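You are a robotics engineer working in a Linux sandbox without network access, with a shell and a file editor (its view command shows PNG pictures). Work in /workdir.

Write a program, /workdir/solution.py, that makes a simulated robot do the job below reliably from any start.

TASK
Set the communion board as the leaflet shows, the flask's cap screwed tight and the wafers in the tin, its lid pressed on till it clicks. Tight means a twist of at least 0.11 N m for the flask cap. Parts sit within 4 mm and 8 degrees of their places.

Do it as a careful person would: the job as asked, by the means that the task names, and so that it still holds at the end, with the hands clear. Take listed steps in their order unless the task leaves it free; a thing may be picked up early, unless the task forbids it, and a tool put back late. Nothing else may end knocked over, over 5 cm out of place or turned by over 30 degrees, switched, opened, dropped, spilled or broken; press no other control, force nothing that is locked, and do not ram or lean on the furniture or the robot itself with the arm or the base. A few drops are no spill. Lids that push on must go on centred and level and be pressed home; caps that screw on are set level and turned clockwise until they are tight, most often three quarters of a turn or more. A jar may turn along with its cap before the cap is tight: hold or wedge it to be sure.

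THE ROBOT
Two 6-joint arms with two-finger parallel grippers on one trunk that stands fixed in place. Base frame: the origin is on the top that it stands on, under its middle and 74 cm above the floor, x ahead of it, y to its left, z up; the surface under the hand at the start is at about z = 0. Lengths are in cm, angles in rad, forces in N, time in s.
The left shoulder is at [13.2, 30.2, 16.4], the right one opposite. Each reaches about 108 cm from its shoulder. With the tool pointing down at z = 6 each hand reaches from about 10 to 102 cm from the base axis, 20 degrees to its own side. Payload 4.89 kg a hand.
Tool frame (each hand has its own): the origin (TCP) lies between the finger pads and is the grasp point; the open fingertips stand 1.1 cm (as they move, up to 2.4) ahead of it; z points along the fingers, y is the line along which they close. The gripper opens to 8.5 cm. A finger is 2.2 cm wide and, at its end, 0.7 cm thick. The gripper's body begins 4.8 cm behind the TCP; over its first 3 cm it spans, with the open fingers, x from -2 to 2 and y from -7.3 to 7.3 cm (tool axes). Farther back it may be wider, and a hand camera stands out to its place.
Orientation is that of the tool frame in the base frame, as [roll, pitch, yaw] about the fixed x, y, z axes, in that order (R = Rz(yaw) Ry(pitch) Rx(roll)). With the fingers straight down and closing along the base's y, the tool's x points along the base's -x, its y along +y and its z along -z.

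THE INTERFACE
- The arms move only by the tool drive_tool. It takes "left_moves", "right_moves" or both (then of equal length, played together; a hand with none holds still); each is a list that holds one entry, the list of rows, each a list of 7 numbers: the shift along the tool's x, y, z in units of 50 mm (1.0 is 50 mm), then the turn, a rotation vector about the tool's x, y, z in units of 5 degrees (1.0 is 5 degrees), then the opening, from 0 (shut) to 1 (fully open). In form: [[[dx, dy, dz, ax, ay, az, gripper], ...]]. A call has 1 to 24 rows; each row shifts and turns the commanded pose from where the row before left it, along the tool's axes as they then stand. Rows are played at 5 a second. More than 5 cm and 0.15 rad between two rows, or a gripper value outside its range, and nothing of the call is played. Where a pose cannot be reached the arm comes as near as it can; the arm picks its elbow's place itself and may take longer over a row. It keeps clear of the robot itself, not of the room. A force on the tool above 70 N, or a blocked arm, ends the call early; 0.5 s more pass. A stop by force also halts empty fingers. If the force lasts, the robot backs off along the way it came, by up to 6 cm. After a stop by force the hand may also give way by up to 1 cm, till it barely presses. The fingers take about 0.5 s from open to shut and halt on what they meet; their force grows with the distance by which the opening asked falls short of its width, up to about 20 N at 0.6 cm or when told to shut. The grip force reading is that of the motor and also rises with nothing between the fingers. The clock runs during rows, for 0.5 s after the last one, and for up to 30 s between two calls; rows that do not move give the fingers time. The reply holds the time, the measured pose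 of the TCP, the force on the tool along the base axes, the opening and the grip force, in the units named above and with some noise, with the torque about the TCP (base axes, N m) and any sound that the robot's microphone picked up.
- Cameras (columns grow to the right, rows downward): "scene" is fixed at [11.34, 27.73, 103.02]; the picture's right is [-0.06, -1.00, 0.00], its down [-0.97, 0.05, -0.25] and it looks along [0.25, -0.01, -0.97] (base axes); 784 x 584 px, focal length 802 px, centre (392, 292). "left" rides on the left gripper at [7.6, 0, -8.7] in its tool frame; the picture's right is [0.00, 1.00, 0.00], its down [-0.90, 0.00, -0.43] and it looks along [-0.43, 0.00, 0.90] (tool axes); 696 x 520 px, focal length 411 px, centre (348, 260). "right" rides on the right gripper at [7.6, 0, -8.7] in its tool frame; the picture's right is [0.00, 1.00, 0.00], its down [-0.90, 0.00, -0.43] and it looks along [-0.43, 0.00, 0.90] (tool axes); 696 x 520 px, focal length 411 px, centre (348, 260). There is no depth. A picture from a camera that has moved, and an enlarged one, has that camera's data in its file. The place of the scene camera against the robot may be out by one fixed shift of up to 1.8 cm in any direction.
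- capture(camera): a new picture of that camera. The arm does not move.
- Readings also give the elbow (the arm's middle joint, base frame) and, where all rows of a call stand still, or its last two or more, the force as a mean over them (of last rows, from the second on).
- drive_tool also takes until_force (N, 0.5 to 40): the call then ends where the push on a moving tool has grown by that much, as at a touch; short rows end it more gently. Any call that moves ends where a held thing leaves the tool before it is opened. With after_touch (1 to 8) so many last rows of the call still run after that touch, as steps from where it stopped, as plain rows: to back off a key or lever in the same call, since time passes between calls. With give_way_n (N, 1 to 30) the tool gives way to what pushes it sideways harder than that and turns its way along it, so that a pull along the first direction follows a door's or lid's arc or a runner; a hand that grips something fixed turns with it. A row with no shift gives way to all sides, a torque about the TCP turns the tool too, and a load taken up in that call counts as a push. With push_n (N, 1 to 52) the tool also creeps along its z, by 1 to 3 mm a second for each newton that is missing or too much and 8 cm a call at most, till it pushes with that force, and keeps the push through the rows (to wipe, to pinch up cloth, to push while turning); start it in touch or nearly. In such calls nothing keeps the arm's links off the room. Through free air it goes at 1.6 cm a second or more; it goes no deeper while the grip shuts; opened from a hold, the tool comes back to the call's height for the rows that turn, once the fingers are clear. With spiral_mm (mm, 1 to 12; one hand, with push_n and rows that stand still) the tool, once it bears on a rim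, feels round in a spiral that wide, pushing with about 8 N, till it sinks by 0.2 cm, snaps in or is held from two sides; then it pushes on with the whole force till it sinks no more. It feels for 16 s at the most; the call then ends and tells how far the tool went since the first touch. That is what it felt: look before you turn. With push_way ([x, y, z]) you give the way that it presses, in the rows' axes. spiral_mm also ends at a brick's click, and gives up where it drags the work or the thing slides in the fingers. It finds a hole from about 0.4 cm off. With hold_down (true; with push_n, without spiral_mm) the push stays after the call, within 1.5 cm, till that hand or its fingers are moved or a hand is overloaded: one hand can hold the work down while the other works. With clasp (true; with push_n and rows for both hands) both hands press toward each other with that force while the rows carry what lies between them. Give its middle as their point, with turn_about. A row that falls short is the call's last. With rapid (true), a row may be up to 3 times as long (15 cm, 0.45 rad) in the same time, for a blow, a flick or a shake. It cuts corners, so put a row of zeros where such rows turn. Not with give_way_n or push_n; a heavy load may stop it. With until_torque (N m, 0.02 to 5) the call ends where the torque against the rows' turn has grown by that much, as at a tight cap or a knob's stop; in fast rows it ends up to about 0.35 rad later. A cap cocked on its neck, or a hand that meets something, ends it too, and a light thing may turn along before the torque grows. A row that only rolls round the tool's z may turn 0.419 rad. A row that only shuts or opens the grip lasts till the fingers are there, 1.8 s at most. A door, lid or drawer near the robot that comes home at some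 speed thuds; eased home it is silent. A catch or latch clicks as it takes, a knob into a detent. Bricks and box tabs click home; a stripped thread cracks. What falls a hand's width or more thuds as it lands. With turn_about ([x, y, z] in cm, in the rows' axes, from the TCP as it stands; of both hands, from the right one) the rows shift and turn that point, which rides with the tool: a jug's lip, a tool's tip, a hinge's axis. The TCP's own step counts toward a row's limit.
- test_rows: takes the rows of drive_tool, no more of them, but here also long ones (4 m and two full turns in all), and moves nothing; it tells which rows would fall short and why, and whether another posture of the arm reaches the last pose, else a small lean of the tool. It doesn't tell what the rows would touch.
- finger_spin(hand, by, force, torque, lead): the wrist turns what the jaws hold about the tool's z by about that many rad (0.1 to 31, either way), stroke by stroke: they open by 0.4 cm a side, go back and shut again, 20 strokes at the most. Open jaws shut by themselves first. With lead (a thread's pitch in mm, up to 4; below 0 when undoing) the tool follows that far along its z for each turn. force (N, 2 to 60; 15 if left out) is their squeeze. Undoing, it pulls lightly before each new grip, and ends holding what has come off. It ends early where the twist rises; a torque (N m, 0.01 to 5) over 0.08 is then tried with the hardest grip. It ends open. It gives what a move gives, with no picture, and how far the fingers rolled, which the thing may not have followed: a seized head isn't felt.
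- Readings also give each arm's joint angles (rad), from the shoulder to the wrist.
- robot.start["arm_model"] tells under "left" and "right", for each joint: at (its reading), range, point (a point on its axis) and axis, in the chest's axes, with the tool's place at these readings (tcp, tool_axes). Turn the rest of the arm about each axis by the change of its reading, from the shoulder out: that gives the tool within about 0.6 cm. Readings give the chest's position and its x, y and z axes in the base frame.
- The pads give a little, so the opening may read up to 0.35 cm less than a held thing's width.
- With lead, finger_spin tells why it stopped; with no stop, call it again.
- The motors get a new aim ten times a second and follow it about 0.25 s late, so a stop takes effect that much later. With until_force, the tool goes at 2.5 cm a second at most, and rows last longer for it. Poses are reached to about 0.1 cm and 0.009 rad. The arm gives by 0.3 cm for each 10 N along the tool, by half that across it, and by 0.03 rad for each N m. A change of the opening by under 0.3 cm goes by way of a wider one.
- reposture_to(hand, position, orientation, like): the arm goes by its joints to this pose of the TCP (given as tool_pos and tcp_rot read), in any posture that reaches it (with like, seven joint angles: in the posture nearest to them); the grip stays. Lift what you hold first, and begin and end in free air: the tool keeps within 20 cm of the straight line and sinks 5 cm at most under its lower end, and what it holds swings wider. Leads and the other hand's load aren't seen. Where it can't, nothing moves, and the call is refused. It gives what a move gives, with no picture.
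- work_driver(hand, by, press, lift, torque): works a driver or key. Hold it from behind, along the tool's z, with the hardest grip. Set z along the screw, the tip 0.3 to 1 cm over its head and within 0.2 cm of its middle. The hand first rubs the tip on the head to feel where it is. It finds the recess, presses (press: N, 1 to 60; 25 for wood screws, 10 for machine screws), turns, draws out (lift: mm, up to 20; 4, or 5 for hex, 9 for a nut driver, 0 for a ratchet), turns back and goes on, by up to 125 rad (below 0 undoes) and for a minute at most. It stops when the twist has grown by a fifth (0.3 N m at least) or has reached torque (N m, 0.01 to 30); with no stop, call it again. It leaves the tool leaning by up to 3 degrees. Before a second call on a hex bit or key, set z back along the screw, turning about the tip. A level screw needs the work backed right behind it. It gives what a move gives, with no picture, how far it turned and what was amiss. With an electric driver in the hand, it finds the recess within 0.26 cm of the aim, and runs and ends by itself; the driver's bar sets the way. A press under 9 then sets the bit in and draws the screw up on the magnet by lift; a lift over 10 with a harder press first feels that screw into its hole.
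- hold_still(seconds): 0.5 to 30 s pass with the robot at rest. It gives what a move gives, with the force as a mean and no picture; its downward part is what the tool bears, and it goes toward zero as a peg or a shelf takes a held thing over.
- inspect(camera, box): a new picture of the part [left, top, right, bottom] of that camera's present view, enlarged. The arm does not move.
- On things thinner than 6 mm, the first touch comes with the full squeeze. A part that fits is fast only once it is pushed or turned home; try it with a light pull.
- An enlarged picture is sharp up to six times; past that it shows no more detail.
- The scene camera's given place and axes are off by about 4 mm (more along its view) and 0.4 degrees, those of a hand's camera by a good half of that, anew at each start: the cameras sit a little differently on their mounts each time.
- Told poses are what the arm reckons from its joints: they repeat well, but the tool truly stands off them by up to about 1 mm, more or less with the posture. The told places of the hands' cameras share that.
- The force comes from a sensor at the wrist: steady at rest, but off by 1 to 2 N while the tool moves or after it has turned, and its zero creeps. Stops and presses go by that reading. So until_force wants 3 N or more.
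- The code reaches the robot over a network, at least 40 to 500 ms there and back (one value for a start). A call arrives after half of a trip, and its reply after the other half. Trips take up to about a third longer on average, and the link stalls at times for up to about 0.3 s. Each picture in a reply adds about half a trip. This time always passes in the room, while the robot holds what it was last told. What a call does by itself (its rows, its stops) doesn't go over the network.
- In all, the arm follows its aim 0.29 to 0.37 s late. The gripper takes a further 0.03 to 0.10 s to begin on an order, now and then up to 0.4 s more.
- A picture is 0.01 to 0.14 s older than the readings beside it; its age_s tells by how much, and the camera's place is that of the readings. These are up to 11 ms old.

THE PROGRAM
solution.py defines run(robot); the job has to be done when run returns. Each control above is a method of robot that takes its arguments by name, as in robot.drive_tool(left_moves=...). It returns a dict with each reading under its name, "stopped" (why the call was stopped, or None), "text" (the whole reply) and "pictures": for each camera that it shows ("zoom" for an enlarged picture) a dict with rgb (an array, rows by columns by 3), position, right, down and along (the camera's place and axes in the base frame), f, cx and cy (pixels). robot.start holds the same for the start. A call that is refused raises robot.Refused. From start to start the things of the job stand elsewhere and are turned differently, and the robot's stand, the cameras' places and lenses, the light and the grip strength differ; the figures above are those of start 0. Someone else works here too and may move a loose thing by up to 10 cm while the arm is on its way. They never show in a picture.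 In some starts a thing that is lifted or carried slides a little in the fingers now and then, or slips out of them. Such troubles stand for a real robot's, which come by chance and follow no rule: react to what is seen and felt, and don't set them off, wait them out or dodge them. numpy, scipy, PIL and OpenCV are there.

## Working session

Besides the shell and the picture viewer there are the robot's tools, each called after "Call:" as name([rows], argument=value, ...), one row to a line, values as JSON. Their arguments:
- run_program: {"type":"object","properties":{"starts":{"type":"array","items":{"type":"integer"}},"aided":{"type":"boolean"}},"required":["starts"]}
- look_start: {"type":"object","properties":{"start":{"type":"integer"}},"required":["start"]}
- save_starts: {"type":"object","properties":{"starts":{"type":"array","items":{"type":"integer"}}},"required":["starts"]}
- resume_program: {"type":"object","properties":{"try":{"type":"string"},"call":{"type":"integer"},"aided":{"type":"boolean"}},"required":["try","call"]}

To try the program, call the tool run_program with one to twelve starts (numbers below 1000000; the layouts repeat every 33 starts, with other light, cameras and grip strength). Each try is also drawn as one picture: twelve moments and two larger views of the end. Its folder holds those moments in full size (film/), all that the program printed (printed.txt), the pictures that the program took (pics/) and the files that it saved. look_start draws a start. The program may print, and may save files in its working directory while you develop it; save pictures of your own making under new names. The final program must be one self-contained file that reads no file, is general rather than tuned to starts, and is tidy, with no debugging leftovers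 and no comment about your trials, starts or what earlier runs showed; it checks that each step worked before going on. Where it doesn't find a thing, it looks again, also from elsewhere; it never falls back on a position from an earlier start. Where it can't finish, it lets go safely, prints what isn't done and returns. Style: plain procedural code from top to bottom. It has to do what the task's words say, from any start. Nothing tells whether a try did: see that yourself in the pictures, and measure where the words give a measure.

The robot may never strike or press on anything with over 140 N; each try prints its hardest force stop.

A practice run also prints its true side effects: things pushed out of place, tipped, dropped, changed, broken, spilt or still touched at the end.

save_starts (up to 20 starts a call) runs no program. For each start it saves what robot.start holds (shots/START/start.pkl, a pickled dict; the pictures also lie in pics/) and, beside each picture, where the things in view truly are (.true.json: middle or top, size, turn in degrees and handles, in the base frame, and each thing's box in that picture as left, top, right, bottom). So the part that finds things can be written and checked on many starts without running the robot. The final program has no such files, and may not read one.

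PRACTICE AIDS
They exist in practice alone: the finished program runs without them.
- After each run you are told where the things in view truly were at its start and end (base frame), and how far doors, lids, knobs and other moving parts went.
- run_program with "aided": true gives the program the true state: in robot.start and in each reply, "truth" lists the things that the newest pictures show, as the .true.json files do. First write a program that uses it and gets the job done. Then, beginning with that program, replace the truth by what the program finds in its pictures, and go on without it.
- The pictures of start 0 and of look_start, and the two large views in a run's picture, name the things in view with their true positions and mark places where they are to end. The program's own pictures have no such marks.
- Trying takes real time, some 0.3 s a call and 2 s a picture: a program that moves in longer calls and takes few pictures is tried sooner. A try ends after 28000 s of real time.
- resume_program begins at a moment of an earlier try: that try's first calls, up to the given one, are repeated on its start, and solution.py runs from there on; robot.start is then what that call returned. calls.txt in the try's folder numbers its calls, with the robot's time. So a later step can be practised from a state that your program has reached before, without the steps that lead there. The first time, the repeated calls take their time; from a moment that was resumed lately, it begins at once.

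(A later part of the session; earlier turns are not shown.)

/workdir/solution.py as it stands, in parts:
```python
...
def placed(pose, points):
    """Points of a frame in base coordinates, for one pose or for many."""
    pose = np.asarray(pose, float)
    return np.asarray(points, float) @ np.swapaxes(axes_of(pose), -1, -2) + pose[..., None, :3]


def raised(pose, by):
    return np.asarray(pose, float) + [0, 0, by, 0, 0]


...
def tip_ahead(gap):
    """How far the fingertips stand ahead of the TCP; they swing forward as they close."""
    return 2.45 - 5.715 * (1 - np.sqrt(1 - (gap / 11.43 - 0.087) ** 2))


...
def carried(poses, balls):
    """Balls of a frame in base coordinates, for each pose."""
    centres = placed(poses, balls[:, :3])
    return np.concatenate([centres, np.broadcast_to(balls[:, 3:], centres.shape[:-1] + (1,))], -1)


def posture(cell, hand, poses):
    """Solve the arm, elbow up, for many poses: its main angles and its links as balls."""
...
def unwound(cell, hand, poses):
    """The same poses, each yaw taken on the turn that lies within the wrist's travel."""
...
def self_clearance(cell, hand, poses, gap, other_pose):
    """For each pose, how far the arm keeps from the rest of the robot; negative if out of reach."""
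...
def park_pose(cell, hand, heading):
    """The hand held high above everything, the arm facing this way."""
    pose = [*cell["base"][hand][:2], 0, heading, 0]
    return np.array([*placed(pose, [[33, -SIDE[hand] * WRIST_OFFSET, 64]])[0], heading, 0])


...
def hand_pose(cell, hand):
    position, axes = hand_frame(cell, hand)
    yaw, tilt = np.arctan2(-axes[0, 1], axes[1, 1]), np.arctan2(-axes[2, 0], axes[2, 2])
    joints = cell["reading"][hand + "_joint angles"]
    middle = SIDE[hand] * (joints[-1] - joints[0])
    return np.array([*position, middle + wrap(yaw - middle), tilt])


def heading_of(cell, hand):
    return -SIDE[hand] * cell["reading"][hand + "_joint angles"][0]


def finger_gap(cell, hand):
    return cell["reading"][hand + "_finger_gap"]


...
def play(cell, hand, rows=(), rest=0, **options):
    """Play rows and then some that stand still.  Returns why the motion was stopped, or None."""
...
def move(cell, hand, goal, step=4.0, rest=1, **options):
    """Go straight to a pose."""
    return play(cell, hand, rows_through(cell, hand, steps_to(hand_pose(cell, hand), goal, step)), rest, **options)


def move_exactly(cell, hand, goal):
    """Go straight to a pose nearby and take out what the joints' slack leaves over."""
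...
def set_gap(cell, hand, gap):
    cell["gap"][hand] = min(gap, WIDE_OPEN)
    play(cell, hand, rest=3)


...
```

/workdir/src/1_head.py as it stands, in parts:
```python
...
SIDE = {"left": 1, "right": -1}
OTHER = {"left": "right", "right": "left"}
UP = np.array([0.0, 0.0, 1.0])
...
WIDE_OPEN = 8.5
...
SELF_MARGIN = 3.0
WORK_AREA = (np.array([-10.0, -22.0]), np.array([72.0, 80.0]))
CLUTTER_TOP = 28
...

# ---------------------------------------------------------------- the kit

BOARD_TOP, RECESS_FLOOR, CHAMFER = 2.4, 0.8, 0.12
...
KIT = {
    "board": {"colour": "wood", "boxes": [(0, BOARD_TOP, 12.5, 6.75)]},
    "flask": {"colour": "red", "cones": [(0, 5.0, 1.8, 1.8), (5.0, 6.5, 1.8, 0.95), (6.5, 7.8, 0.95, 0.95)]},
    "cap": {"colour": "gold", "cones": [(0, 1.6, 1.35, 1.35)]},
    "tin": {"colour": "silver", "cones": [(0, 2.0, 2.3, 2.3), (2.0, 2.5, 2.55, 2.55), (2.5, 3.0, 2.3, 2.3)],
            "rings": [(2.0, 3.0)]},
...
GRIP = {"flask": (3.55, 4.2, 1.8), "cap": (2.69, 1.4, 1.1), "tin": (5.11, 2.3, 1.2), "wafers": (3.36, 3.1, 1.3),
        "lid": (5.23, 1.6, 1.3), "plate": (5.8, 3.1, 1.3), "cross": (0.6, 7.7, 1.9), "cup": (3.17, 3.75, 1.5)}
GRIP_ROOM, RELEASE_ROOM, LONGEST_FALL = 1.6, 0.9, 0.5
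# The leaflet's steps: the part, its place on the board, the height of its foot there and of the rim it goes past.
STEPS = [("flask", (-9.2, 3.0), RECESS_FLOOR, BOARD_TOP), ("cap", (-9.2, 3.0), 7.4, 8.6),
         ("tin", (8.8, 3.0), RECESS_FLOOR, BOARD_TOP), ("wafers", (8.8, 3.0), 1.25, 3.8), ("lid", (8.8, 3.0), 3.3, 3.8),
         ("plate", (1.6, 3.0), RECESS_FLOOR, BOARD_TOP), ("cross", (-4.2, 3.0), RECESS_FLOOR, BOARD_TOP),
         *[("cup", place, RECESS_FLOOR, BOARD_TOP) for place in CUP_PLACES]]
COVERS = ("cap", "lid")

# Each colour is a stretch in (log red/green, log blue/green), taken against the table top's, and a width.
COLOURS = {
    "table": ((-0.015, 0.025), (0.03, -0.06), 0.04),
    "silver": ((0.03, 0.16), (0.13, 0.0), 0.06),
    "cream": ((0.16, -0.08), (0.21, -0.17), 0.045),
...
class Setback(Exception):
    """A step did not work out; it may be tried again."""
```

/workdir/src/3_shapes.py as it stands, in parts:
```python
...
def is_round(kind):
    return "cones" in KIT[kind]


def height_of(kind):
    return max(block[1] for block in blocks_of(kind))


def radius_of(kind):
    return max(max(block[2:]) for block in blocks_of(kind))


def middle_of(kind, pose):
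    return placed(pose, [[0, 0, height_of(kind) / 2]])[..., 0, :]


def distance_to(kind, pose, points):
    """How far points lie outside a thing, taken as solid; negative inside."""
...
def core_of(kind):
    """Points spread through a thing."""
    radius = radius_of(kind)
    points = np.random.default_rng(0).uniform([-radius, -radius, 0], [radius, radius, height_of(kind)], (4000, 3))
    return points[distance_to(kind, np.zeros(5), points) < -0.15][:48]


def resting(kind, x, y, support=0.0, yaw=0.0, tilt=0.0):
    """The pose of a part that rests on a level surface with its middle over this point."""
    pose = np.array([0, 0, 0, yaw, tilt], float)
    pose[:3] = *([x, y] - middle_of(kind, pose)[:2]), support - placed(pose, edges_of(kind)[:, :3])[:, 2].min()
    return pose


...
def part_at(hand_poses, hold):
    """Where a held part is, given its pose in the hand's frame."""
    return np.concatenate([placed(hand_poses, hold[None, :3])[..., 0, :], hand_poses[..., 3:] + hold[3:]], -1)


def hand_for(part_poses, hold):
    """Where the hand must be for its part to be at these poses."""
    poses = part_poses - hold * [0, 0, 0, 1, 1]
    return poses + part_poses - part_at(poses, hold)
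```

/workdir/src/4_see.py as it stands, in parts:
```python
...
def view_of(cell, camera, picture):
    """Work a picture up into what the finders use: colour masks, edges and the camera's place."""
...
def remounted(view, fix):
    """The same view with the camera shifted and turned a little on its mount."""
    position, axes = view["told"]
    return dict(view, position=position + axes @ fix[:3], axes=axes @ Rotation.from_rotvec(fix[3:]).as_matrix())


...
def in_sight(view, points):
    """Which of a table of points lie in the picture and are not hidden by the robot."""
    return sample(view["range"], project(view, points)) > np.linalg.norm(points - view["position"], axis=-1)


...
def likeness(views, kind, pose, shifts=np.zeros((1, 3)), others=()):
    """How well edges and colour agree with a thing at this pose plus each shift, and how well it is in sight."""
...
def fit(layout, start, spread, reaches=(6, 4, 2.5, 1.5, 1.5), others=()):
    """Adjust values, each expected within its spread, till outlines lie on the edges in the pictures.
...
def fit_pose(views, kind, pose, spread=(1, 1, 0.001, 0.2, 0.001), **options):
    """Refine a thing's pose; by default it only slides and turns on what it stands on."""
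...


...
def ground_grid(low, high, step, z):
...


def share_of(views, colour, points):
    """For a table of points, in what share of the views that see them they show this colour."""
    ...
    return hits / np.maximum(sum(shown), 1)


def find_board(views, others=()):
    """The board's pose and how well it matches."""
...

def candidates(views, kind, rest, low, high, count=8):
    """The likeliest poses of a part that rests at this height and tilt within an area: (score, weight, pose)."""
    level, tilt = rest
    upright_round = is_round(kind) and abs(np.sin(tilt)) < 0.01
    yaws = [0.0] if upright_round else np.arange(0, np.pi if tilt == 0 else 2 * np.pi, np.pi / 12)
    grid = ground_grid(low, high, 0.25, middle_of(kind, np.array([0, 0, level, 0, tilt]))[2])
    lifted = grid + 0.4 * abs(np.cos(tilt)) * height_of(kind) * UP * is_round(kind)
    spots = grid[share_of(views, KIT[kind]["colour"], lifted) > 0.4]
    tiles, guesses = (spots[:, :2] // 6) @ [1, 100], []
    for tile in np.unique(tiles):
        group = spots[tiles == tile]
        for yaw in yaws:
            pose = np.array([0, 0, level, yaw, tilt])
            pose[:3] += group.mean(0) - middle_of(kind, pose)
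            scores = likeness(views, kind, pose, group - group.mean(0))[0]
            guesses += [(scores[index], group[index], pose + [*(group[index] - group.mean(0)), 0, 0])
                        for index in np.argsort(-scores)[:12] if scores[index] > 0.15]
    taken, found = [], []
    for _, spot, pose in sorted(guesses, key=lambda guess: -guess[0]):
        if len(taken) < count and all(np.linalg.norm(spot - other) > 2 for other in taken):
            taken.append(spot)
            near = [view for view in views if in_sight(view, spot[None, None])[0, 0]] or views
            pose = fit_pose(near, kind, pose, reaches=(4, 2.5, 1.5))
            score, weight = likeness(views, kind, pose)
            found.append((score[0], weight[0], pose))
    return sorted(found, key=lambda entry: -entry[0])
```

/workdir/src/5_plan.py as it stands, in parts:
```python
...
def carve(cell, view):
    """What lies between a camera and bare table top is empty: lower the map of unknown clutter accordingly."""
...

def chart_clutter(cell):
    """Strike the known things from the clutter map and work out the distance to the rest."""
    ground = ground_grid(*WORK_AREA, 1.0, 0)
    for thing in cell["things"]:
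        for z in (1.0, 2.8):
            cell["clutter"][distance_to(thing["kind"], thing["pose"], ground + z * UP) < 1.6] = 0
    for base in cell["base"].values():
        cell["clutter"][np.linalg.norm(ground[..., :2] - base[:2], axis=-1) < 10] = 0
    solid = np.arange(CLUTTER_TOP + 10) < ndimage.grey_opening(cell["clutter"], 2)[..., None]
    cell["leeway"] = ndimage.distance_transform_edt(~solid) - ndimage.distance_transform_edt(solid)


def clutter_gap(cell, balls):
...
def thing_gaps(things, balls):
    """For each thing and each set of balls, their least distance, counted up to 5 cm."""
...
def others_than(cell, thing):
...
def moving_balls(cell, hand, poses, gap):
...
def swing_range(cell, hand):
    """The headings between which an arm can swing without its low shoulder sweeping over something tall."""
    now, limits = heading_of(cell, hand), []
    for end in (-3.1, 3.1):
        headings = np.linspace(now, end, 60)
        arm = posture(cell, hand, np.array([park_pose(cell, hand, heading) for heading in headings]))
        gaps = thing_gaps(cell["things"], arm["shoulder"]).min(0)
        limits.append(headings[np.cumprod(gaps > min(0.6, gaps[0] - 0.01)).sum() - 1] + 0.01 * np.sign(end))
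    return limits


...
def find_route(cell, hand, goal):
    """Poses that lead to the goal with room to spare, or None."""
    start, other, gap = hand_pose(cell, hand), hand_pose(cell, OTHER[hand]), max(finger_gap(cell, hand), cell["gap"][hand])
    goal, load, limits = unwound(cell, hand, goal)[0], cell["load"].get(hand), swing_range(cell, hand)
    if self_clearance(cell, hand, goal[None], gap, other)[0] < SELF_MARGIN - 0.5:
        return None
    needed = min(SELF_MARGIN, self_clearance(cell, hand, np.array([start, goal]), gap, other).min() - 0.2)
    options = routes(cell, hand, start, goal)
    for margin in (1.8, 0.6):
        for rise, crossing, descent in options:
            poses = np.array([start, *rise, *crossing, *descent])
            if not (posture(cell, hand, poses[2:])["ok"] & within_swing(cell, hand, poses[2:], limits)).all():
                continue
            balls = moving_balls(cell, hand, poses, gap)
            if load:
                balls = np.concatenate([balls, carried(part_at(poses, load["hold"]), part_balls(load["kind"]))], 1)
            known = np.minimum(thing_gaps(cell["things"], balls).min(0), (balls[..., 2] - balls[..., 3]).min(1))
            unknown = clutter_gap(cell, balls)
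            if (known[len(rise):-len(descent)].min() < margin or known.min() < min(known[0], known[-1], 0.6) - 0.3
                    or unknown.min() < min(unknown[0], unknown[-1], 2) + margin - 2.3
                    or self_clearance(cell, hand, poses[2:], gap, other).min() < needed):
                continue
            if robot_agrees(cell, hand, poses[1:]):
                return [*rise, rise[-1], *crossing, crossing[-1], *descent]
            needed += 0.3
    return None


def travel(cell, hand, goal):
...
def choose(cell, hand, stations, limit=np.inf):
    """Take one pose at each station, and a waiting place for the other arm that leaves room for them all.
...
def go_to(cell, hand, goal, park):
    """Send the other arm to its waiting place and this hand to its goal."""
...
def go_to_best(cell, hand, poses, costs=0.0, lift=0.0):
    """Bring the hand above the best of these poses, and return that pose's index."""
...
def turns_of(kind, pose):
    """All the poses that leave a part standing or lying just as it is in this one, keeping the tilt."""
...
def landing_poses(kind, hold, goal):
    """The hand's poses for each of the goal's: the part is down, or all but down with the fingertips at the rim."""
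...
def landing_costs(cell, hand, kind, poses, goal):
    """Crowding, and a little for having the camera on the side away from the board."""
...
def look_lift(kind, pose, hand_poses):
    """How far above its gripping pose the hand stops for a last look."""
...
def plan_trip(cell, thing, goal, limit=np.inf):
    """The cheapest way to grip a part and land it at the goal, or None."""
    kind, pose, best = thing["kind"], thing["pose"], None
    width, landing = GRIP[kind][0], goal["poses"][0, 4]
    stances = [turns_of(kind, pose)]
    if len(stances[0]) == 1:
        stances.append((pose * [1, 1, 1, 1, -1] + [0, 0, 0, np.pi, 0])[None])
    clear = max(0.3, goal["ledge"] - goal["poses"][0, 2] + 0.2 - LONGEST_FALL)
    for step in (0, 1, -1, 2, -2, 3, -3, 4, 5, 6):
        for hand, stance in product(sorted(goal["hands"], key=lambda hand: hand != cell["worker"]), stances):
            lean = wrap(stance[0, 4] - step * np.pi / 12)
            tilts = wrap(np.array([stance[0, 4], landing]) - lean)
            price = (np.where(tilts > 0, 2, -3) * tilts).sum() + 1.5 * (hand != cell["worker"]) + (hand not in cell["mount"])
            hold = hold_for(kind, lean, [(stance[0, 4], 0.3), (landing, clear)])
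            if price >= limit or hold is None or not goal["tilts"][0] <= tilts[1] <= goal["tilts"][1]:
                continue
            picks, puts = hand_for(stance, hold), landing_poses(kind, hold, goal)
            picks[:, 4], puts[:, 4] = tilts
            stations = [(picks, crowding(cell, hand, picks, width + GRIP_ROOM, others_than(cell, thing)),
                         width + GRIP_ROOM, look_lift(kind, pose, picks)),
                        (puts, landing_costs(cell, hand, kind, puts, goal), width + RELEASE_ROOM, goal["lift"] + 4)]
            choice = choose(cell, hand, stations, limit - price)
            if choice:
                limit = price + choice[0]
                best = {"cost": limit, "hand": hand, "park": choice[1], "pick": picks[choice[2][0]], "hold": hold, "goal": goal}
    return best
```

```bash
cd /workdir && python3 - <<'E'
s=open('src/1_head.py').read()
s=s.replace('"table": ((-0.015, 0.025), (0.03, -0.06), 0.04)','"table": ((-0.06, 0.09), (0.035, -0.06), 0.04)')
s=s.replace('''COVERS = ("cap", "lid")
''','''COVERS = ("cap", "lid")
THREAD_LENGTH, THREAD_PITCH, TIGHT = 0.6, 0.25, 0.14
# The tilts at which each part can come to rest after a fall.
FALLEN = {"flask": [1.571], "cap": [1.571, np.pi], "tin": [1.45, np.pi], "wafers": [1.571], "lid": [1.571, np.pi],
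          "plate": [1.075, np.pi], "cross": [1.64], "cup": [1.466, np.pi]}
''')
s=s.replace('''# ---------------------------------------------------------------- the kit
''','''# Hand poses from which the camera looks the table over; then further ones, with the hand and the other arm's heading.
OVERVIEW = [(50, 0, 32, 1.57, 0), (30, -4, 32, 1.57, 0), (16, 8, 32, 1.57, 0), (28, 20, 32, 1.57, 0),
            (30, 33, 31, 2.0, -0.15), (40, 30, 31, 3.14, 0), (48, 26, 31, 1.57, -0.15)]
LOOKOUTS = [("right", (28, 26, 31, 1.9, 0), 2.6), ("right", (30, 35, 31, 2.3, -0.15), 2.6),
            ("right", (16, 18, 31, 1.57, 0), 2.6), ("left", (36, 52, 32, 0, 0), 0), ("left", (54, 50, 32, 0, 0), 0),
            ("left", (36, 46, 32, -2.2, 0), 0), ("left", (38, 34, 32, -2.6, 0), 0), ("left", (30, 58, 32, -1.6, 0), 0),
            ("right", (28, 26, 31, 1.9, 0), -0.6), ("right", (30, 35, 31, 2.3, -0.15), -0.6),
            ("right", (22, 14, 31, 3.14, 0), 2.6), ("right", (36, -8, 32, -1.57, 0), 2.6)]

# ---------------------------------------------------------------- the kit
''')
open('src/1_head.py','w').write(s)

s=open('src/5_plan.py').read()
s=s.replace('''    """Strike the known things from the clutter map and work out the distance to the rest."""''','''    """Strike the known things from the clutter map and work out the distance to the rest.

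    Only the leaflets stand over 10 cm high, and they lean away from the robot: clutter is taken to
    rise no faster than they do from its near edge, and not to fall again behind.
    """''')
s=s.replace('''    solid = np.arange(CLUTTER_TOP + 10) < ndimage.grey_opening(cell["clutter"], 2)[..., None]
''','''    heights, depth, highest = ndimage.grey_opening(cell["clutter"], 2), 0, 0
    for row in heights:
        depth, highest = (depth + 1) * (row > 0), np.maximum(highest, row) * (row > 0)
        row[:] = np.minimum(highest, np.maximum(10, 1.4 * depth + 2))
    solid = np.arange(CLUTTER_TOP + 10) < heights[..., None]
''')
s=s.replace('''    for margin in (1.8, 0.6):
''','''    for margin, doubt in ((1.8, 1.8), (0.6, 0.3), (0.6, -2.0)):
''')
s=s.replace('''            if (known[len(rise):-len(descent)].min() < margin or known.min() < min(known[0], known[-1], 0.6) - 0.3
                    or unknown.min() < min(unknown[0], unknown[-1], 2) + margin - 2.3
''','''            aloft = slice(len(rise), -len(descent))
            if (known[aloft].min() < margin or known.min() < min(known[0], known[-1], 0.6) - 0.3
                    or unknown[aloft].min() < doubt or unknown.min() < min(unknown[0], unknown[-1], doubt) - 0.5
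''')
open('src/5_plan.py','w').write(s)

s=open('src/4_see.py').read()
s=s.replace('''def candidates(views, kind, rest, low, high, count=8):
    """The likeliest poses of a part that rests at this height and tilt within an area: (score, weight, pose)."""
    level, tilt = rest
''','''def candidates(views, kind, ground, tilt=0.0, count=8):
    """The likeliest poses of a part that rests at this tilt over one of these points: (score, weight, pose)."""
''')
s=s.replace('''    grid = ground_grid(low, high, 0.25, middle_of(kind, np.array([0, 0, level, 0, tilt]))[2])
    lifted = grid + 0.4 * abs(np.cos(tilt)) * height_of(kind) * UP * is_round(kind)
    spots = grid[share_of(views, KIT[kind]["colour"], lifted) > 0.4]
    tiles, guesses = (spots[:, :2] // 6) @ [1, 100], []
''','''    probe = 0.9 * height_of(kind) if upright_round else middle_of(kind, resting(kind, 0, 0, tilt=tilt))[2]
    spots = np.concatenate([part[share_of(views, KIT[kind]["colour"], part[None] + probe * UP)[0] > 0.4]
                            for part in np.array_split(ground, len(ground) // 30000 + 1)])
    tiles, guesses = (spots // [6, 6, 1]) @ [1, 100, 10000], []
''')
s=s.replace('''            pose = np.array([0, 0, level, yaw, tilt])
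            pose[:3] += group.mean(0) - middle_of(kind, pose)
''','''            pose = resting(kind, *group.mean(0), yaw, tilt)
''')
s=s.replace('''in_sight(view, spot[None, None])[0, 0]]''','''in_sight(view, spot[None, None] + probe * UP)[0, 0]]''')
open('src/4_see.py','w').write(s)
E
cat > src/6_stock.py <<'E'


# ---------------------------------------------------------------- keeping track of things

def look(cell, hand):
    view = view_of(cell, hand, cell["robot"].capture(camera=hand)["pictures"][hand])
    if not cell["load"]:
        carve(cell, view)
        cell["views"] = cell["views"][-17:] + [view]
    return view


def loose_parts(cell, kind=None):
    return [thing for thing in cell["things"]
            if thing["kind"] in GRIP and "step" not in thing and kind in (None, thing["kind"])]


def missing_kinds(cell):
    have = [thing["kind"] for thing in [*cell["things"], *cell["load"].values()]]
    return [kind for kind in GRIP if have.count(kind) < sum(step[0] == kind for step in STEPS)]


def seat_pose(cell, step):
    _, place, foot, _ = step
    board = cell["board"]["pose"]
    return np.array([*placed(board, [[*place, foot]])[0], board[3], 0])


def set_board(cell, pose):
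    """Note where the board is, and with it what has been set on it."""
    cell["board"]["pose"] = pose * [1, 1, 1, 1, 0]
    for thing in cell["things"]:
        if "step" in thing:
            thing["pose"] = seat_pose(cell, thing["step"])


def open_ground(cell, near=None):
    """Points of the table and the board where a part could rest: not deep inside unknown clutter."""
    low, high = WORK_AREA if near is None else (near[:2] - 22, near[:2] + 22)
    ground = ground_grid(low, high, 0.25, 0).reshape(-1, 3)
    bare = ndimage.uniform_filter(np.float32(cell["clutter"] == 0), 11)
    ground = ground[ndimage.map_coordinates(bare, (ground[:, :2] - WORK_AREA[0]).T, order=1) > 0.3]
    return ground + BOARD_TOP * UP * (distance_to("board", cell["board"]["pose"], ground + UP) < 0)[:, None]


def take_stock(cell, near=None):
    """Look through the recent pictures for the parts that are missing."""
    chart_clutter(cell)
    ground, found = open_ground(cell, near), []
    for kind in missing_kinds(cell):
        fell = kind in cell["fallen"]
        for tilt in [0.0] + FALLEN[kind] * fell:
            points = ground[fell | (ground[:, 2] == 0)]
            found += [(*entry, kind) for entry in candidates(cell["views"], kind, points, tilt)] if len(points) else []
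    for score, weight, pose, kind in sorted(found, key=lambda entry: -entry[0]):
        apart = thing_gaps(cell["things"], carried(pose, np.pad(core_of(kind), [(0, 0), (0, 1)]))).min()
        if kind in missing_kinds(cell) and score > KIT[kind]["match"] and weight > 0.7 and apart > -0.1:
            cell["things"].append({"kind": kind, "pose": pose})
    chart_clutter(cell)


def lose(cell, thing):
    """A part is not where it was; until it is found again, the ground round that place counts as taken."""
    cell["things"], cell["views"], cell["last place"] = others_than(cell, thing), [], thing["pose"]
    around = np.linalg.norm(ground_grid(*WORK_AREA, 1.0, 0)[..., :2] - thing["pose"][:2], axis=-1) < 13
    cell["clutter"][around] = np.maximum(cell["clutter"][around], np.ceil(height_of(thing["kind"])))
    chart_clutter(cell)


def look_down_on(cell, place, height, roll):
    """A picture of a place from above, by whichever hand can take it, the wrist turned about this far."""
    for hand in sorted(SIDE, key=lambda hand: hand != cell["worker"]):
        try:
            return look_with(cell, hand, place, height, roll)
        except Setback:
            continue
    raise Setback(f"no hand can look at {np.round(place[:2])}")


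def look_with(cell, hand, place, height, roll):
    shifts = np.array([(x, y, z, 0, 0) for x, y, z in product((0, -4, 4, -8, 8), (0, -4, 4, -8, 8), (0, 3, 8))])
    poses = shifts + [place[0], place[1], height, 0, 0]
    poses[:, 3] = posture(cell, hand, poses)["heading"] + roll
    cell["gap"][hand] = 0 if hand in cell["load"] else WIDE_OPEN
    go_to_best(cell, hand, poses, 0.3 * np.linalg.norm(shifts, axis=1))
    return look(cell, hand)


def search(cell, kinds):
    """Look from more and more places, first where a part was last seen, till no part of these kinds is missing."""
    near = cell.pop("last place", None)
    for roll in () if near is None else (0.0, 2.1, -2.1):
        with suppress(Setback):
            look_down_on(cell, near, 24, roll)
        if len(cell["views"]) > 1:
            take_stock(cell, near)
        if not set(kinds) & set(missing_kinds(cell)):
            return
    for hand, pose, heading in LOOKOUTS + [("right", pose, 2.6) for pose in OVERVIEW]:
        cell["gap"][hand] = WIDE_OPEN
        with suppress(Setback):
            park = park_pose(cell, OTHER[hand], np.clip(heading, *swing_range(cell, OTHER[hand])))
            go_to(cell, hand, np.array(pose, float), park)
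            look(cell, hand)
            take_stock(cell)
        if not set(kinds) & set(missing_kinds(cell)):
            return
    raise Setback("not found: " + ", ".join(missing_kinds(cell)))


def recognise(cell, view, thing, extra=()):
    """Fit a known thing to a new picture: its pose, whether it matches there, and whether it is well in sight."""
    kind, others = thing["kind"], [*others_than(cell, thing), *extra]
    spread = (0.5, 0.5, 0.1 if kind == "board" else 0.001, 0.1, 0.001)
    pose = fit_pose([view], kind, thing["pose"], spread, reaches=(10, 6, 4, 2.5, 1.5, 1.5), others=others)
    score, weight = likeness([view], kind, pose, others=others)
    return pose, score[0] > 0.8 * KIT[kind]["match"], weight[0] > 1.3


def check_surroundings(cell, view, target):
    """Bring the loose parts and the board up to date from a close picture.  Raises if any has been moved."""
    gone = []
    for thing in [cell["board"], *loose_parts(cell)]:
        if thing is target or in_sight(view, middle_of(thing["kind"], thing["pose"])[None, None])[0, 0]:
            pose, matches, well_seen = recognise(cell, view, thing)
            if thing is target and matches:
                thing["pose"] = pose
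            elif not matches and (well_seen or thing is target):
                gone.append(thing)
    for thing in gone:
        if thing is cell["board"]:
            relocate_board(cell)
        else:
            lose(cell, thing)
    if gone:
        cell["views"].append(view)
        carve(cell, view)
        raise Setback(f"the {gone[0]['kind']} is not where it was")


def relocate_board(cell):
    views = []
    for roll in (0.0, 2.1, -2.1):
        views.append(look_down_on(cell, cell["board"]["pose"], 28, roll))
        pose, score = find_board(views)
        if score > KIT["board"]["match"]:
            set_board(cell, pose)
            return
    raise Setback("the board is not to be seen")


def calibrate(cell, hand):
    """Find how a hand's camera really sits on its mount, from pictures of the board with the wrist turned three ways."""
    views = [look_with(cell, hand, cell["board"]["pose"], z, roll) for roll, z in ((2.1, 16), (0, 14), (-2.1, 16))]
    others, spread = others_than(cell, cell["board"]), [1, 1, 0.05, 0.1, 0.001, 0.3, 0.3, 0.3, 0.006, 0.006, 0.006]
    values = fit(lambda trial: [(remounted(view, trial[5:]), "board", trial[:5]) for view in views],
                 [*cell["board"]["pose"], 0, 0, 0, 0, 0, 0], spread, (14, 10, 6, 4, 2.5, 1.5), others)
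    if min(likeness([remounted(view, values[5:])], "board", values[:5], others=others)[0] for view in views) < 0.55:
        relocate_board(cell)
        raise Setback("the board is not where it was")
    views = [view for view in cell["views"] if view["camera"] == hand]
    values = fit(lambda trial: [(remounted(view, trial[5:]), "board", trial[:5]) for view in views],
                 values, spread, (2.5, 1.5, 1.5), others)
    cell["mount"][hand] = values[5:]
    cell["views"] = [remounted(view, cell["mount"].get(view["camera"], np.zeros(6))) for view in cell["views"]]
    set_board(cell, values[:5])


def survey(cell):
    """Lift the left hand out of the way, look the table over with the right, and find the board and the parts."""
    cell["things"], cell["views"] = [], []
    chart_clutter(cell)
    travel(cell, "left", park_pose(cell, "left", heading_of(cell, "left")))
    for pose in OVERVIEW:
        with suppress(Setback):
            travel(cell, "right", np.array(pose, float))
            look(cell, "right")
    if not cell["views"]:
        raise Setback("the table cannot be looked over")
    pose, score = find_board(cell["views"])
    if score < KIT["board"]["match"]:
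        raise Setback("the board is not to be seen")
    cell["board"] = {"kind": "board", "pose": pose}
    cell["things"] = [cell["board"]]
    chart_clutter(cell)
    calibrate(cell, "right")
    take_stock(cell)
E
cat > src/7_job.py <<'E'


# ---------------------------------------------------------------- picking up and setting down

def seat_goal(cell, step):
    """A part's place on the board.  Covers are put on with the hand upright."""
    kind, _, _, rim = step
    pose = raised(seat_pose(cell, step), THREAD_LENGTH * (kind == "cap"))
    return {"step": step, "poses": turns_of(kind, pose), "costs": 0.0, "lift": rim - pose[2] + 1.0,
            "ledge": 0.0 if kind in COVERS else rim, "tilts": (-0.1, 0.1) if kind in COVERS else (-0.6, 1.1)}


def table_goal(cell, kind, near, tilt=0.0):
    """Free places on the table, not far off, from which the right hand can take a part again from straight above."""
    spots = ground_grid(*WORK_AREA, 2.0, 0).reshape(-1, 3)
    balls = np.column_stack([spots + 2.5 * UP, np.full(len(spots), radius_of(kind))])[:, None]
    room = np.minimum(thing_gaps(cell["things"], balls).min(0), clutter_gap(cell, balls - [0, 0, 2.5, 0]) - 1)
    left, right, way = (np.linalg.norm(spots[:, :2] - point[:2], axis=1) for point in (*cell["base"].values(), near))
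    costs = np.where((room > 1.5) & (left > 22) & (right > 35) & (right < 80), 0.06 * way + 0.6 * (5 - room), np.inf)
    poses, prices = [], []
    while len(poses) < 6 and np.isfinite(costs.min()):
        spot = spots[costs.argmin()]
        poses.append([resting(kind, *spot, yaw, tilt) for yaw in np.arange(0, 2 * np.pi, np.pi / 8)])
        prices += [costs.min()] * len(poses[-1])
        costs[np.linalg.norm(spots - spot, axis=1) < 7] = np.inf
    if not poses:
        raise Setback("there is no free place on the table")
    return {"step": None, "poses": np.concatenate(poses), "costs": np.array(prices), "lift": 1.2, "ledge": 0.0,
            "tilts": (-0.8, 1.6)}


def pick_up(cell, thing, plan):
    hand, kind, hold = plan["hand"], thing["kind"], plan["hold"]
    width = GRIP[kind][0]
    lift = look_lift(kind, thing["pose"], plan["pick"])
    cell["gap"][hand] = width + GRIP_ROOM
    go_to(cell, hand, raised(plan["pick"], lift), plan["park"])
    before = thing["pose"]
    check_surroundings(cell, look(cell, hand), thing)
    change = (thing["pose"] - before) * [1, 1, 1, len(turns_of(kind, before)) <= 2, 0]
    if np.linalg.norm(change[:2]) > 0.6:
        raise Setback(f"the {kind} has shifted")
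    grasp = unwound(cell, hand, hand_for(part_at(plan["pick"], hold) + change, hold))[0]
    move(cell, hand, raised(grasp, lift - 1.5))
    if move(cell, hand, grasp, step=0.5, until_force=6):
        move(cell, hand, raised(grasp, lift))
        raise Setback(f"the fingers met something on the way down to the {kind}")
    move_exactly(cell, hand, grasp)
    set_gap(cell, hand, 0)
    if abs(finger_gap(cell, hand) - width) > 0.35:
        set_gap(cell, hand, width + GRIP_ROOM)
        move(cell, hand, raised(grasp, lift))
        raise Setback(f"the fingers did not close on the {kind}")
    cell["things"] = others_than(cell, thing)
    cell["load"][hand] = {"kind": kind, "hold": hold}
    if move(cell, hand, raised(grasp, 1.0), step=0.5, rest=0):
        raise Setback(f"the {kind} could not be lifted")


def check_hold(cell, hand, view):
    """Measure how the part sits in the fingers; it may have slid or swung."""
    load, here = cell["load"][hand], hand_pose(cell, hand)
    kind, contact = load["kind"], np.array([0, 0, -GRIP[load["kind"]][1], 0, 0])
    pivot = hand_for(load["hold"], contact)

    def fitted(start, spread, reaches):
        values = fit(lambda trial: [(view, kind, part_at(here, part_at(trial, contact)))], start, spread, reaches)
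        hold = part_at(values, contact)
        return likeness([view], kind, part_at(here, hold))[0][0], hold * [1, 1, 1, 0, 1]

    score, hold = fitted(pivot, (0.05, 0.02, 0.02, 0.0001, 0.003), (4, 2.5, 1.5, 1.5))
    for slide, swing in product((0, 0.4, 0.8, 1.3), (0, -0.2, 0.2)):
        start = pivot + [slide * np.sin(here[4]), 0, -slide * np.cos(here[4]), 0, swing]
        other_score, other = fitted(start, (0.3, 0.02, 0.3, 0.0001, 0.1), (12, 8, 5, 3, 2, 1.5))
        if other_score > score + 0.08:
            score, hold = other_score - 0.08, other
    if score < 0.5 * KIT[kind]["match"]:
        raise Setback(f"the {kind} does not sit properly in the fingers")
    load["hold"] = hold


def line_up(cell, hand, goal):
    """Bring the held part just above its goal, by what the camera shows of both.  Returns the hand's pose for landing."""
    load, index = cell["load"][hand], None
    kind = load["kind"]
    for _ in range(6):
        if index is None:
            poses = landing_poses(kind, load["hold"], goal)
            station = poses, landing_costs(cell, hand, kind, poses, goal), GRIP[kind][0] + RELEASE_ROOM, goal["lift"] + 4
            choice = choose(cell, hand, [station])
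            if choice is None:
                raise Setback(f"there is no room to set the {kind} down")
            _, park, (index,) = choice
            go_to(cell, hand, raised(poses[index], goal["lift"]), park)
        view = look(cell, hand)
        check_hold(cell, hand, view)
        if goal["step"]:
            held = {"kind": kind, "pose": part_at(hand_pose(cell, hand), load["hold"])}
            pose, matches, _ = recognise(cell, view, cell["board"], [held])
            set_board(cell, pose) if matches else relocate_board(cell)
            goal = seat_goal(cell, goal["step"])
            if not matches:
                index = None
                continue
        landing = unwound(cell, hand, landing_poses(kind, load["hold"], goal)[index])[0]
        error = raised(landing, goal["lift"]) - hand_pose(cell, hand)
        if np.linalg.norm(error[:3]) < 0.3 and abs(error[4]) < 0.05:
            move_exactly(cell, hand, raised(landing, goal["lift"] - 0.6))
            return landing
        move_exactly(cell, hand, raised(landing, goal["lift"]))
    raise Setback(f"the {kind} could not be lined up")


def lower(cell, hand, goal):
    """Ease the held part down into its place, feeling for anything that stops it early."""
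    kind = cell["load"][hand]["kind"]
    for attempt in range(3):
        landing = line_up(cell, hand, goal)
        move(cell, hand, raised(landing, -0.15), step=0.15, until_force=4)
        if attempt and hand_pose(cell, hand)[2] - landing[2] > 0.4 and goal["step"]:
            play(cell, hand, rest=8, push_n=5, spiral_mm=3)
        if not is_holding(cell, hand):
            raise Setback(f"the {kind} slipped out of the fingers")
        if hand_pose(cell, hand)[2] - landing[2] < 0.4 or not goal["step"]:
            return
        move_exactly(cell, hand, raised(landing, goal["lift"]))
    raise Setback(f"the {kind} does not go into its place")


def is_holding(cell, hand):
    return finger_gap(cell, hand) > 0.5 * GRIP[cell["load"][hand]["kind"]][0]


def let_go(cell, hand):
    """Open the fingers and draw them up clear of the part.  Returns the part as a loose thing."""
    load, here = cell["load"].pop(hand), hand_pose(cell, hand)
    thing = {"kind": load["kind"], "pose": part_at(here, load["hold"])}
    cell["things"].append(thing)
    set_gap(cell, hand, GRIP[thing["kind"]][0] + RELEASE_ROOM)
    move(cell, hand, raised(here, look_lift(thing["kind"], thing["pose"], here)), step=1.5, rest=2)
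    return thing


def set_aside(cell, hand, goal):
    lower(cell, hand, goal)
    thing = let_go(cell, hand)
    thing["pose"][[2, 4]] = goal["poses"][0, [2, 4]]
    thing["set aside"] = goal["poses"][0, 4] == 0


# ---------------------------------------------------------------- the cap and the lid

def roll_room(cell, hand):
    """How far the upright hand can turn from here, clockwise and the other way."""
    here, gap, room = hand_pose(cell, hand), GRIP["cap"][0] + RELEASE_ROOM, []
    for way in (-1, 1):
        poses = here + np.outer(np.arange(0.1, 6, 0.1), [0, 0, 0, way, 0])
        things = [thing for thing in cell["things"] if thing["kind"] not in ("flask", "cap")]
        clear = thing_gaps(things, moving_balls(cell, hand, poses, gap)).min(0) > 0.5
        clear &= self_clearance(cell, hand, poses, gap, hand_pose(cell, OTHER[hand])) > SELF_MARGIN
        room.append(max(0.1 * np.cumprod(clear).sum() - 0.15, 0))
    return room


def roll_rows(angle, step):
    """Rows that turn the hand clockwise about its own axis."""
    count = int(abs(angle) / step) + 1
    return [[0, 0, 0, 0, 0, np.degrees(angle / count) / 5]] * count


def run_down(cell, hand, least):
    """Turn the gripped cap clockwise, stroke by stroke, till it sinks no more.  A light push keeps the flask still."""
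    centre, turned = hand_pose(cell, hand), 0.0
    while True:
        stroke = roll_room(cell, hand)[0]
        play(cell, hand, rest=3, push_n=7)
        height = hand_pose(cell, hand)[2]
        play(cell, hand, roll_rows(stroke, 0.25), push_n=7)
        turned += stroke / (2 * np.pi)
        sank = height - hand_pose(cell, hand)[2]
        set_gap(cell, hand, GRIP["cap"][0] + RELEASE_ROOM)
        if turned > least + 2.5 or (turned > least and sank < 0.5 * THREAD_PITCH * stroke / (2 * np.pi)):
            return
        back = roll_room(cell, hand)[1]
        if back < 0.5:
            raise Setback("there is no room to turn the cap")
        play(cell, hand, roll_rows(-back, 0.4))
        centre[3] = hand_pose(cell, hand)[3]
        move_exactly(cell, hand, raised(centre, -min(turned * THREAD_PITCH, THREAD_LENGTH)))
        set_gap(cell, hand, 0)


def touch_top(cell, hand, step, gap):
    """Set the fingertips on the middle of a cover."""
    pose = raised(seat_pose(cell, step), height_of(step[0]) + tip_ahead(gap))
    pose[3], cell["gap"][hand] = hand_pose(cell, hand)[3], gap
    move(cell, hand, raised(pose, 1.2), step=0.5)
    move_exactly(cell, hand, raised(pose, 0.8))
    if not move(cell, hand, raised(pose, -0.5), step=0.12, until_force=4):
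        raise Setback(f"the {step[0]} is not under the fingers")
    return pose


def tighten(cell, hand, step):
    """Wedge the flask down in its recess by pressing on the cap, and twist.  Returns the twist that the cap bore."""
    clockwise, back = roll_room(cell, hand)
    play(cell, hand, roll_rows(-np.clip(1.2 - clockwise, 0, back), 0.4))
    pose = touch_top(cell, hand, step, 0.9)
    play(cell, hand, [[0] * 6] * 6 + roll_rows(min(1.0, clockwise + back), 0.06), push_n=42)
    loaded, pose[3] = cell["reading"][hand + "_torque"][2], hand_pose(cell, hand)[3]
    play(cell, hand, [[0, 0, -0.1, 0, 0, 0]] * 5)
    move(cell, hand, raised(pose, 2.2))
    return loaded - cell["reading"][hand + "_torque"][2]


def screw_on(cell, hand, step):
    grip = raised(hand_pose(cell, hand), -THREAD_LENGTH)
    run_down(cell, hand, 2.5)
    thing = let_go(cell, hand)
    for _ in range(3):
        if tighten(cell, hand, step) > TIGHT:
            return thing
        set_gap(cell, hand, GRIP["cap"][0] + RELEASE_ROOM)
        grip[3] = hand_pose(cell, hand)[3]
        move_exactly(cell, hand, grip)
        set_gap(cell, hand, 0)
        run_down(cell, hand, 0.5)
    raise Setback("the cap does not come tight")


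def press_on(cell, hand, step):
    """Press the lid home, first in the grip and then with the fingertips, and listen for its click."""
    play(cell, hand, rest=4, push_n=8)
    thing = let_go(cell, hand)
    for force in (25, 45):
        pose = touch_top(cell, hand, step, 2.5)
        play(cell, hand, rest=6, push_n=force)
        play(cell, hand, [[0, 0, -0.1, 0, 0, 0]] * 5)
        move(cell, hand, raised(pose, 2.2))
        if "snap" in cell["heard"] or "click" in cell["heard"]:
            return thing
    raise Setback("the lid did not click")


# ---------------------------------------------------------------- the job

def plan_step(cell, step):
    """The next trip toward a step: straight to the board, else by way of the table, else clearing a neighbour away."""
    kind, best, limit = step[0], None, np.inf
    parts = loose_parts(cell, kind)
    for thing in parts:
        plan = plan_trip(cell, thing, seat_goal(cell, step), limit)
        if plan:
            best, limit = (thing, plan), plan["cost"]
    for thing in parts:
        for tilt in (0.0, FALLEN[kind][0])[:1 + (abs(thing["pose"][4]) > 2)]:
            if limit > DETOUR + 1 and not thing.get("set aside"):
                plan = plan_trip(cell, thing, table_goal(cell, kind, thing["pose"], tilt), limit - DETOUR)
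                if plan:
                    best, limit = (thing, plan), plan["cost"] + DETOUR
    if best:
        return best
    places = np.array([parts[0]["pose"][:2], seat_pose(cell, step)[:2], cell["base"]["left"][:2]])
    for thing in sorted(loose_parts(cell), key=lambda thing: np.linalg.norm(places - thing["pose"][:2], axis=1).min()
                        - 2 * height_of(thing["kind"])):
        plan = not thing.get("set aside") and plan_trip(cell, thing, table_goal(cell, thing["kind"], thing["pose"]))
        if plan:
            return thing, plan
    raise Setback(f"no hand can get at the {kind}")


def do_step(cell, step):
    kind = step[0]
    while True:
        if "last place" in cell:
            with suppress(Setback):
                search(cell, missing_kinds(cell))
        if not loose_parts(cell, kind):
            search(cell, [kind])
        chart_clutter(cell)
        thing, plan = plan_step(cell, step)
        hand = plan["hand"]
        if hand not in cell["mount"]:
            calibrate(cell, hand)
            continue
        pick_up(cell, thing, plan)
        if plan["goal"]["step"]:
            break
        set_aside(cell, hand, plan["goal"])
    cell["heard"] = ""
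    lower(cell, hand, seat_goal(cell, step))
    thing = {"cap": screw_on, "lid": press_on}[kind](cell, hand, step) if kind in COVERS else let_go(cell, hand)
    thing.update(step=step, pose=seat_pose(cell, step))
    if kind in COVERS:
        set_gap(cell, hand, GRIP[kind][0] + RELEASE_ROOM)
    pose, matches, _ = recognise(cell, look(cell, hand), thing)
    if not matches or np.linalg.norm(pose[:2] - thing["pose"][:2]) > 0.3:
        cell["fallen"].add(kind)
        lose(cell, thing)
        raise Setback(f"the {kind} does not sit in its place")


def recover(cell):
    """After a setback, stand whatever is still held on the table, and note what has been dropped."""
    for hand, load in list(cell["load"].items()):
        kind, pose = load["kind"], part_at(hand_pose(cell, hand), load["hold"])
        if is_holding(cell, hand):
            with suppress(Setback):
                set_aside(cell, hand, table_goal(cell, kind, pose))
        if hand in cell["load"]:
            cell["fallen"].add(kind)
            lose(cell, let_go(cell, hand))


def persist(cell, action, *arguments):
    """Carry an action out, trying again after setbacks.  Returns whether it worked."""
    for _ in range(6):
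        try:
            action(cell, *arguments)
            return True
        except Setback as setback:
            print(f"Setback: {setback}.")
            with suppress(Setback):
                recover(cell)
    return False


def run(robot):
    start = robot.start
    cell = {"robot": robot, "reading": start, "heard": "", "worker": "right", "load": {}, "mount": {}, "greens": {},
            "things": [], "views": [], "fallen": set(), "gap": dict.fromkeys(SIDE, WIDE_OPEN),
            "base": {hand: np.add(start["arm_model"][hand]["point"][0], start["chest position"]) for hand in SIDE},
            "clutter": np.full(ground_grid(*WORK_AREA, 1.0, 0).shape[:2], CLUTTER_TOP)}
    if not persist(cell, survey):
        print("Nothing is done: the board was not found.")
        return
    if missing_kinds(cell):
        with suppress(Setback):
            search(cell, missing_kinds(cell))
    undone = []
    for step in STEPS:
        if any(step[1] == other[1] for other in undone) or not persist(cell, do_step, step):
            undone.append(step)
    with suppress(Setback):
        look_down_on(cell, cell["board"]["pose"], 28, 0.0)
    print("Not done: " + ", ".join(step[0] for step in undone) + "." if undone else "The board is set.")
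E
python3 - <<'E'
import re
s=open('/workdir/src/1_head.py').read()
for k,m in dict(board=.5,flask=.3,cap=.6,tin=.45,wafers=.4,lid=.5,plate=.55,cross=.4,cup=.33).items():
    s=re.sub(r'("%s": \{"colour": "\w+",)'%k,r'\1 "match": %s,'%m,s)
s=s.replace('GRIP_ROOM, RELEASE_ROOM, LONGEST_FALL = 1.6, 0.9, 0.5','GRIP_ROOM, RELEASE_ROOM, LONGEST_FALL = 1.6, 0.9, 0.5\nDETOUR = 6.0')
open('/workdir/src/1_head.py','w').write(s)
s=open('/workdir/src/5_plan.py').read()
s=s.replace('sorted(goal["hands"], key','sorted(SIDE, key')
s=s.replace('''    now, limits = heading_of(cell, hand), []
    for end in (-3.1, 3.1):''','''    now, limits = heading_of(cell, hand), []
    for end in (-3.1, max(now, 0.9) if hand == "left" and "cross" in missing_kinds(cell) else 3.1):''')
open('/workdir/src/5_plan.py','w').write(s)
E
cat > dev/trace.py <<'E'


# ================= development tracing (not part of the final file)
import pickle as _pk, time as _tm, traceback as _tb
np.set_printoptions(precision=2,suppress=True,linewidth=220)
_L=[]; _P=[]; _S={}
def _log(*a):
    c=_S.get('cell'); _L.append('[%d %.0f] '%(_S.get('n',0),c['reading']['time_s'] if c else 0)+' '.join(str(x) for x in a))
def _state(cell):
    return _pk.loads(_pk.dumps({k:({a:b for a,b in v.items() if a not in('pictures','text')} if k=='reading' else v.astype(np.int8) if k=='clutter' else v) for k,v in cell.items() if k not in('robot','views','leeway','greens')}))
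class _R:
    def __init__(s,r): s.r=r; s.start=r.start; s.Refused=r.Refused
    def __getattr__(s,name):
        def f(**kw):
            _S['n']=_S.get('n',0)+1
            r=getattr(s.r,name)(**kw)
            if name=='capture':
                p={k:v for k,v in r['pictures'][kw['camera']].items() if k!='rgb'}
                _P.append(dict(pic=p,cam=kw['camera'],call=_S['n'],cell=_state(_S['cell']),truth=r.get('truth'),by=[x.name for x in _tb.extract_stack() if x.name!='g'][-3]))
            elif name=='test_rows':
                if 'fall short' in r['text']: _log('  test_rows:',r['text'][:200])
            else:
                h='left' if 'left_moves' in kw else 'right'
                ex={k:v for k,v in kw.items() if 'moves' not in k}
                if ex or r['stopped'] or r.get('heard') or 'out of reach' in r['text']:
                    _log('   ',h[0],ex,r[h+'_tool_pos'],'F',r[h+'_ft_force'],'Tz',r[h+'_torque'][2],'g',r[h+'_finger_gap'],(r['stopped'] or '').replace('the force on the tool changed by as much as was asked','touch')[:110],r.get('heard') or '',[v[:150] for k,v in r.items() if 'out of reach' in k or 'spiral' in k] or '')
            return r
        return f
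def _wrap(name,after=None,before=None):
    f=globals()[name]
    def g(*a,**k):
        b=before(*a,**k) if before else None; t=_tm.process_time()
        r=f(*a,**k); _S['dt']=_tm.process_time()-t; _S['b']=b
        if after: after(r,*a,**k)
        return r
    globals()[name]=g
def _th(t): return '%s%s'%(t['kind'],t['pose'])
_wrap('persist',before=lambda c,a,*x:(_S.update(cell=c),_log('==',a.__name__,*x)))
_wrap('recover',before=lambda c:_log('!! SETBACK',__import__('sys').exc_info()[1]))
_wrap('take_stock',lambda r,c,*a:_log('stock %.1fs'%_S['dt'],len(c['views']),'views',*[_th(t) for t in c['things'][_S['b']:]],'missing',missing_kinds(c)),lambda c,*a:len(c['things']))
_wrap('candidates',lambda r,v,k,g,t=0,**kw:_log('   cand',k,'%.2f'%t,*['%.2f/%.1f(%.0f,%.0f)'%(s,w,*p[:2]) for s,w,p in r[:6 if k=='cup' else 3]]))
_wrap('calibrate',lambda r,c,h:_log('calib',h,c['mount'][h][:3],np.degrees(c['mount'][h][3:]),c['board']['pose']))
_wrap('plan_step',lambda r,c,s:_log('plan %.1fs'%_S['dt'],_th(r[0]),r[1]['hand'],'cost %.1f'%r[1]['cost'],'pick',r[1]['pick'],'park %.2f'%r[1]['park'][3],'' if r[1]['goal']['step'] else 'ASIDE'))
_wrap('find_route',lambda r,c,h,g:_log('  route',h,g,None if r is None else len(r),'%.1fs'%_S['dt']) if r is None or _S['dt']>2 else None)
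def _rec(r,c,v,t,extra=()):
    s,w=likeness([v],t['kind'],r[0],others=[*others_than(c,t),*extra])
    _log('  see',t['kind'],(r[0]-t['pose'])[:4],'%.2f/%.1f'%(s[0],w[0]),'' if r[1] else 'NO')
_wrap('recognise',_rec)
_wrap('check_hold',lambda r,c,h,v:_log('  hold',c['load'][h]['kind'],c['load'][h]['hold']-_S['b'],'%.2f'%likeness([v],c['load'][h]['kind'],part_at(hand_pose(c,h),c['load'][h]['hold']))[0][0],'gap',finger_gap(c,h)),lambda c,h,v:c['load'][h]['hold'].copy())
_wrap('line_up',lambda r,c,h,g:_log('  landing',r))
_wrap('tighten',lambda r,*a:(_log('twist %.2f'%r),print('twist %.2f'%r)))
_run=run
def run(robot):
    try: _run(_R(robot))
    finally:
        open('log.txt','w').write('\n'.join(_L)+'\n'); _pk.dump(_P,open('data.pkl','wb'))
E
cat > build.sh <<'E'
#!/bin/sh
cd /workdir; if [ "$1" = final ]; then cat src/[1-9]_*.py > solution.py; else cat src/[1-9]_*.py dev/trace.py $1 > solution.py; fi; python3 -c "import solution" && wc -l solution.py; rm -rf __pycache__
E
chmod +x build.sh; ./build.sh
```

```text
1528 solution.py
```

Call:
run_program(starts=[0], aided=true)

```text
start 0: the program crashed; ended at 4 s after 2 calls; force stops 0; side effects: none; picture: runs/014_start0/film.png
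truly, at the start (base frame, cm): communion board middle [30.6, 14.3, 1.2], turned -90.0 degrees; communion cup middle [40.6, 32.3, 1.9], turned 28.0 degrees; communion cup middle [43.1, 15.0, 1.9], turned 11.0 degrees; communion cup middle [43.1, 25.2, 1.9], turned 177.0 degrees; communion cup middle [48.5, 9.3, 1.9], turned -108.0 degrees; juice flask middle [18.3, 16.6, 3.9], turned 123.0 degrees; wafer pack middle [48.6, 23.7, 1.7], turned 170.0 degrees; footed plate middle [39.6, 53.4, 1.7], turned 134.0 degrees; brass cross middle [42.5, 45.8, 5.3], turned 171.0 degrees; flask cap middle [40.4, 39.2, 0.8], turned -156.0 degrees; tin lid middle [30.7, 36.4, 0.9], turned 15.0 degrees; ink cartridge middle [41.5, -7.2, 5.0], turned -90.0 degrees; ink cartridge middle [41.5, -12.8, 5.0], turned -90.0 degrees; cartridge block middle [41.5, -10.0, 1.4], turned -90.0 degrees; marker leaflet middle [61.9, -18.0, 13.3], turned -90.0 degrees; communion leaflet middle [61.9, 25.5, 13.3], turned -90.0 degrees
truly, at the end (base frame, cm): communion board middle [30.6, 14.3, 1.2], turned -90.0 degrees; communion cup middle [40.6, 32.3, 1.9], turned 28.0 degrees; communion cup middle [43.1, 15.0, 1.9], turned 11.0 degrees; communion cup middle [43.1, 25.2, 1.9], turned 177.0 degrees; communion cup middle [48.5, 9.3, 1.9], turned -108.0 degrees; juice flask middle [18.3, 16.6, 3.9], turned 123.0 degrees; wafer pack middle [48.6, 23.7, 1.7], turned 170.0 degrees; footed plate middle [39.6, 53.4, 1.7], turned 134.0 degrees; brass cross middle [42.5, 45.8, 5.3], turned 171.0 degrees; flask cap middle [40.4, 39.2, 0.8], turned -156.0 degrees; tin lid middle [30.7, 36.4, 0.9], turned 15.0 degrees; ink cartridge middle [41.5, -7.2, 5.0], turned -90.0 degrees; ink cartridge middle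 [41.5, -12.8, 5.0], turned -90.0 degrees; cartridge block middle [41.5, -10.0, 1.4], turned -90.0 degrees; marker leaflet middle [61.9, -18.0, 13.3], turned -90.0 degrees; communion leaflet middle [61.9, 25.5, 13.3], turned -90.0 degrees
Traceback (most recent call last):
  File "solution.py", line 1526, in run
    try: _run(_R(robot))
         ~~~~^^^^^^^^^^^
  File "solution.py", line 1460, in run
    if not persist(cell, survey):
           ~~~~~~~^^^^^^^^^^^^^^
  File "solution.py", line 1505, in g
    r=f(*a,**k); _S['dt']=_tm.process_time()-t; _S['b']=b
  File "solution.py", line 1445, in persist
    action(cell, *arguments)
    ~~~~~~^^^^^^^^^^^^^^^^^^
  File "solution.py", line 1114, in survey
    with suppress(Setback):
         ^^^^^^^^
NameError: name 'suppress' is not defined
```

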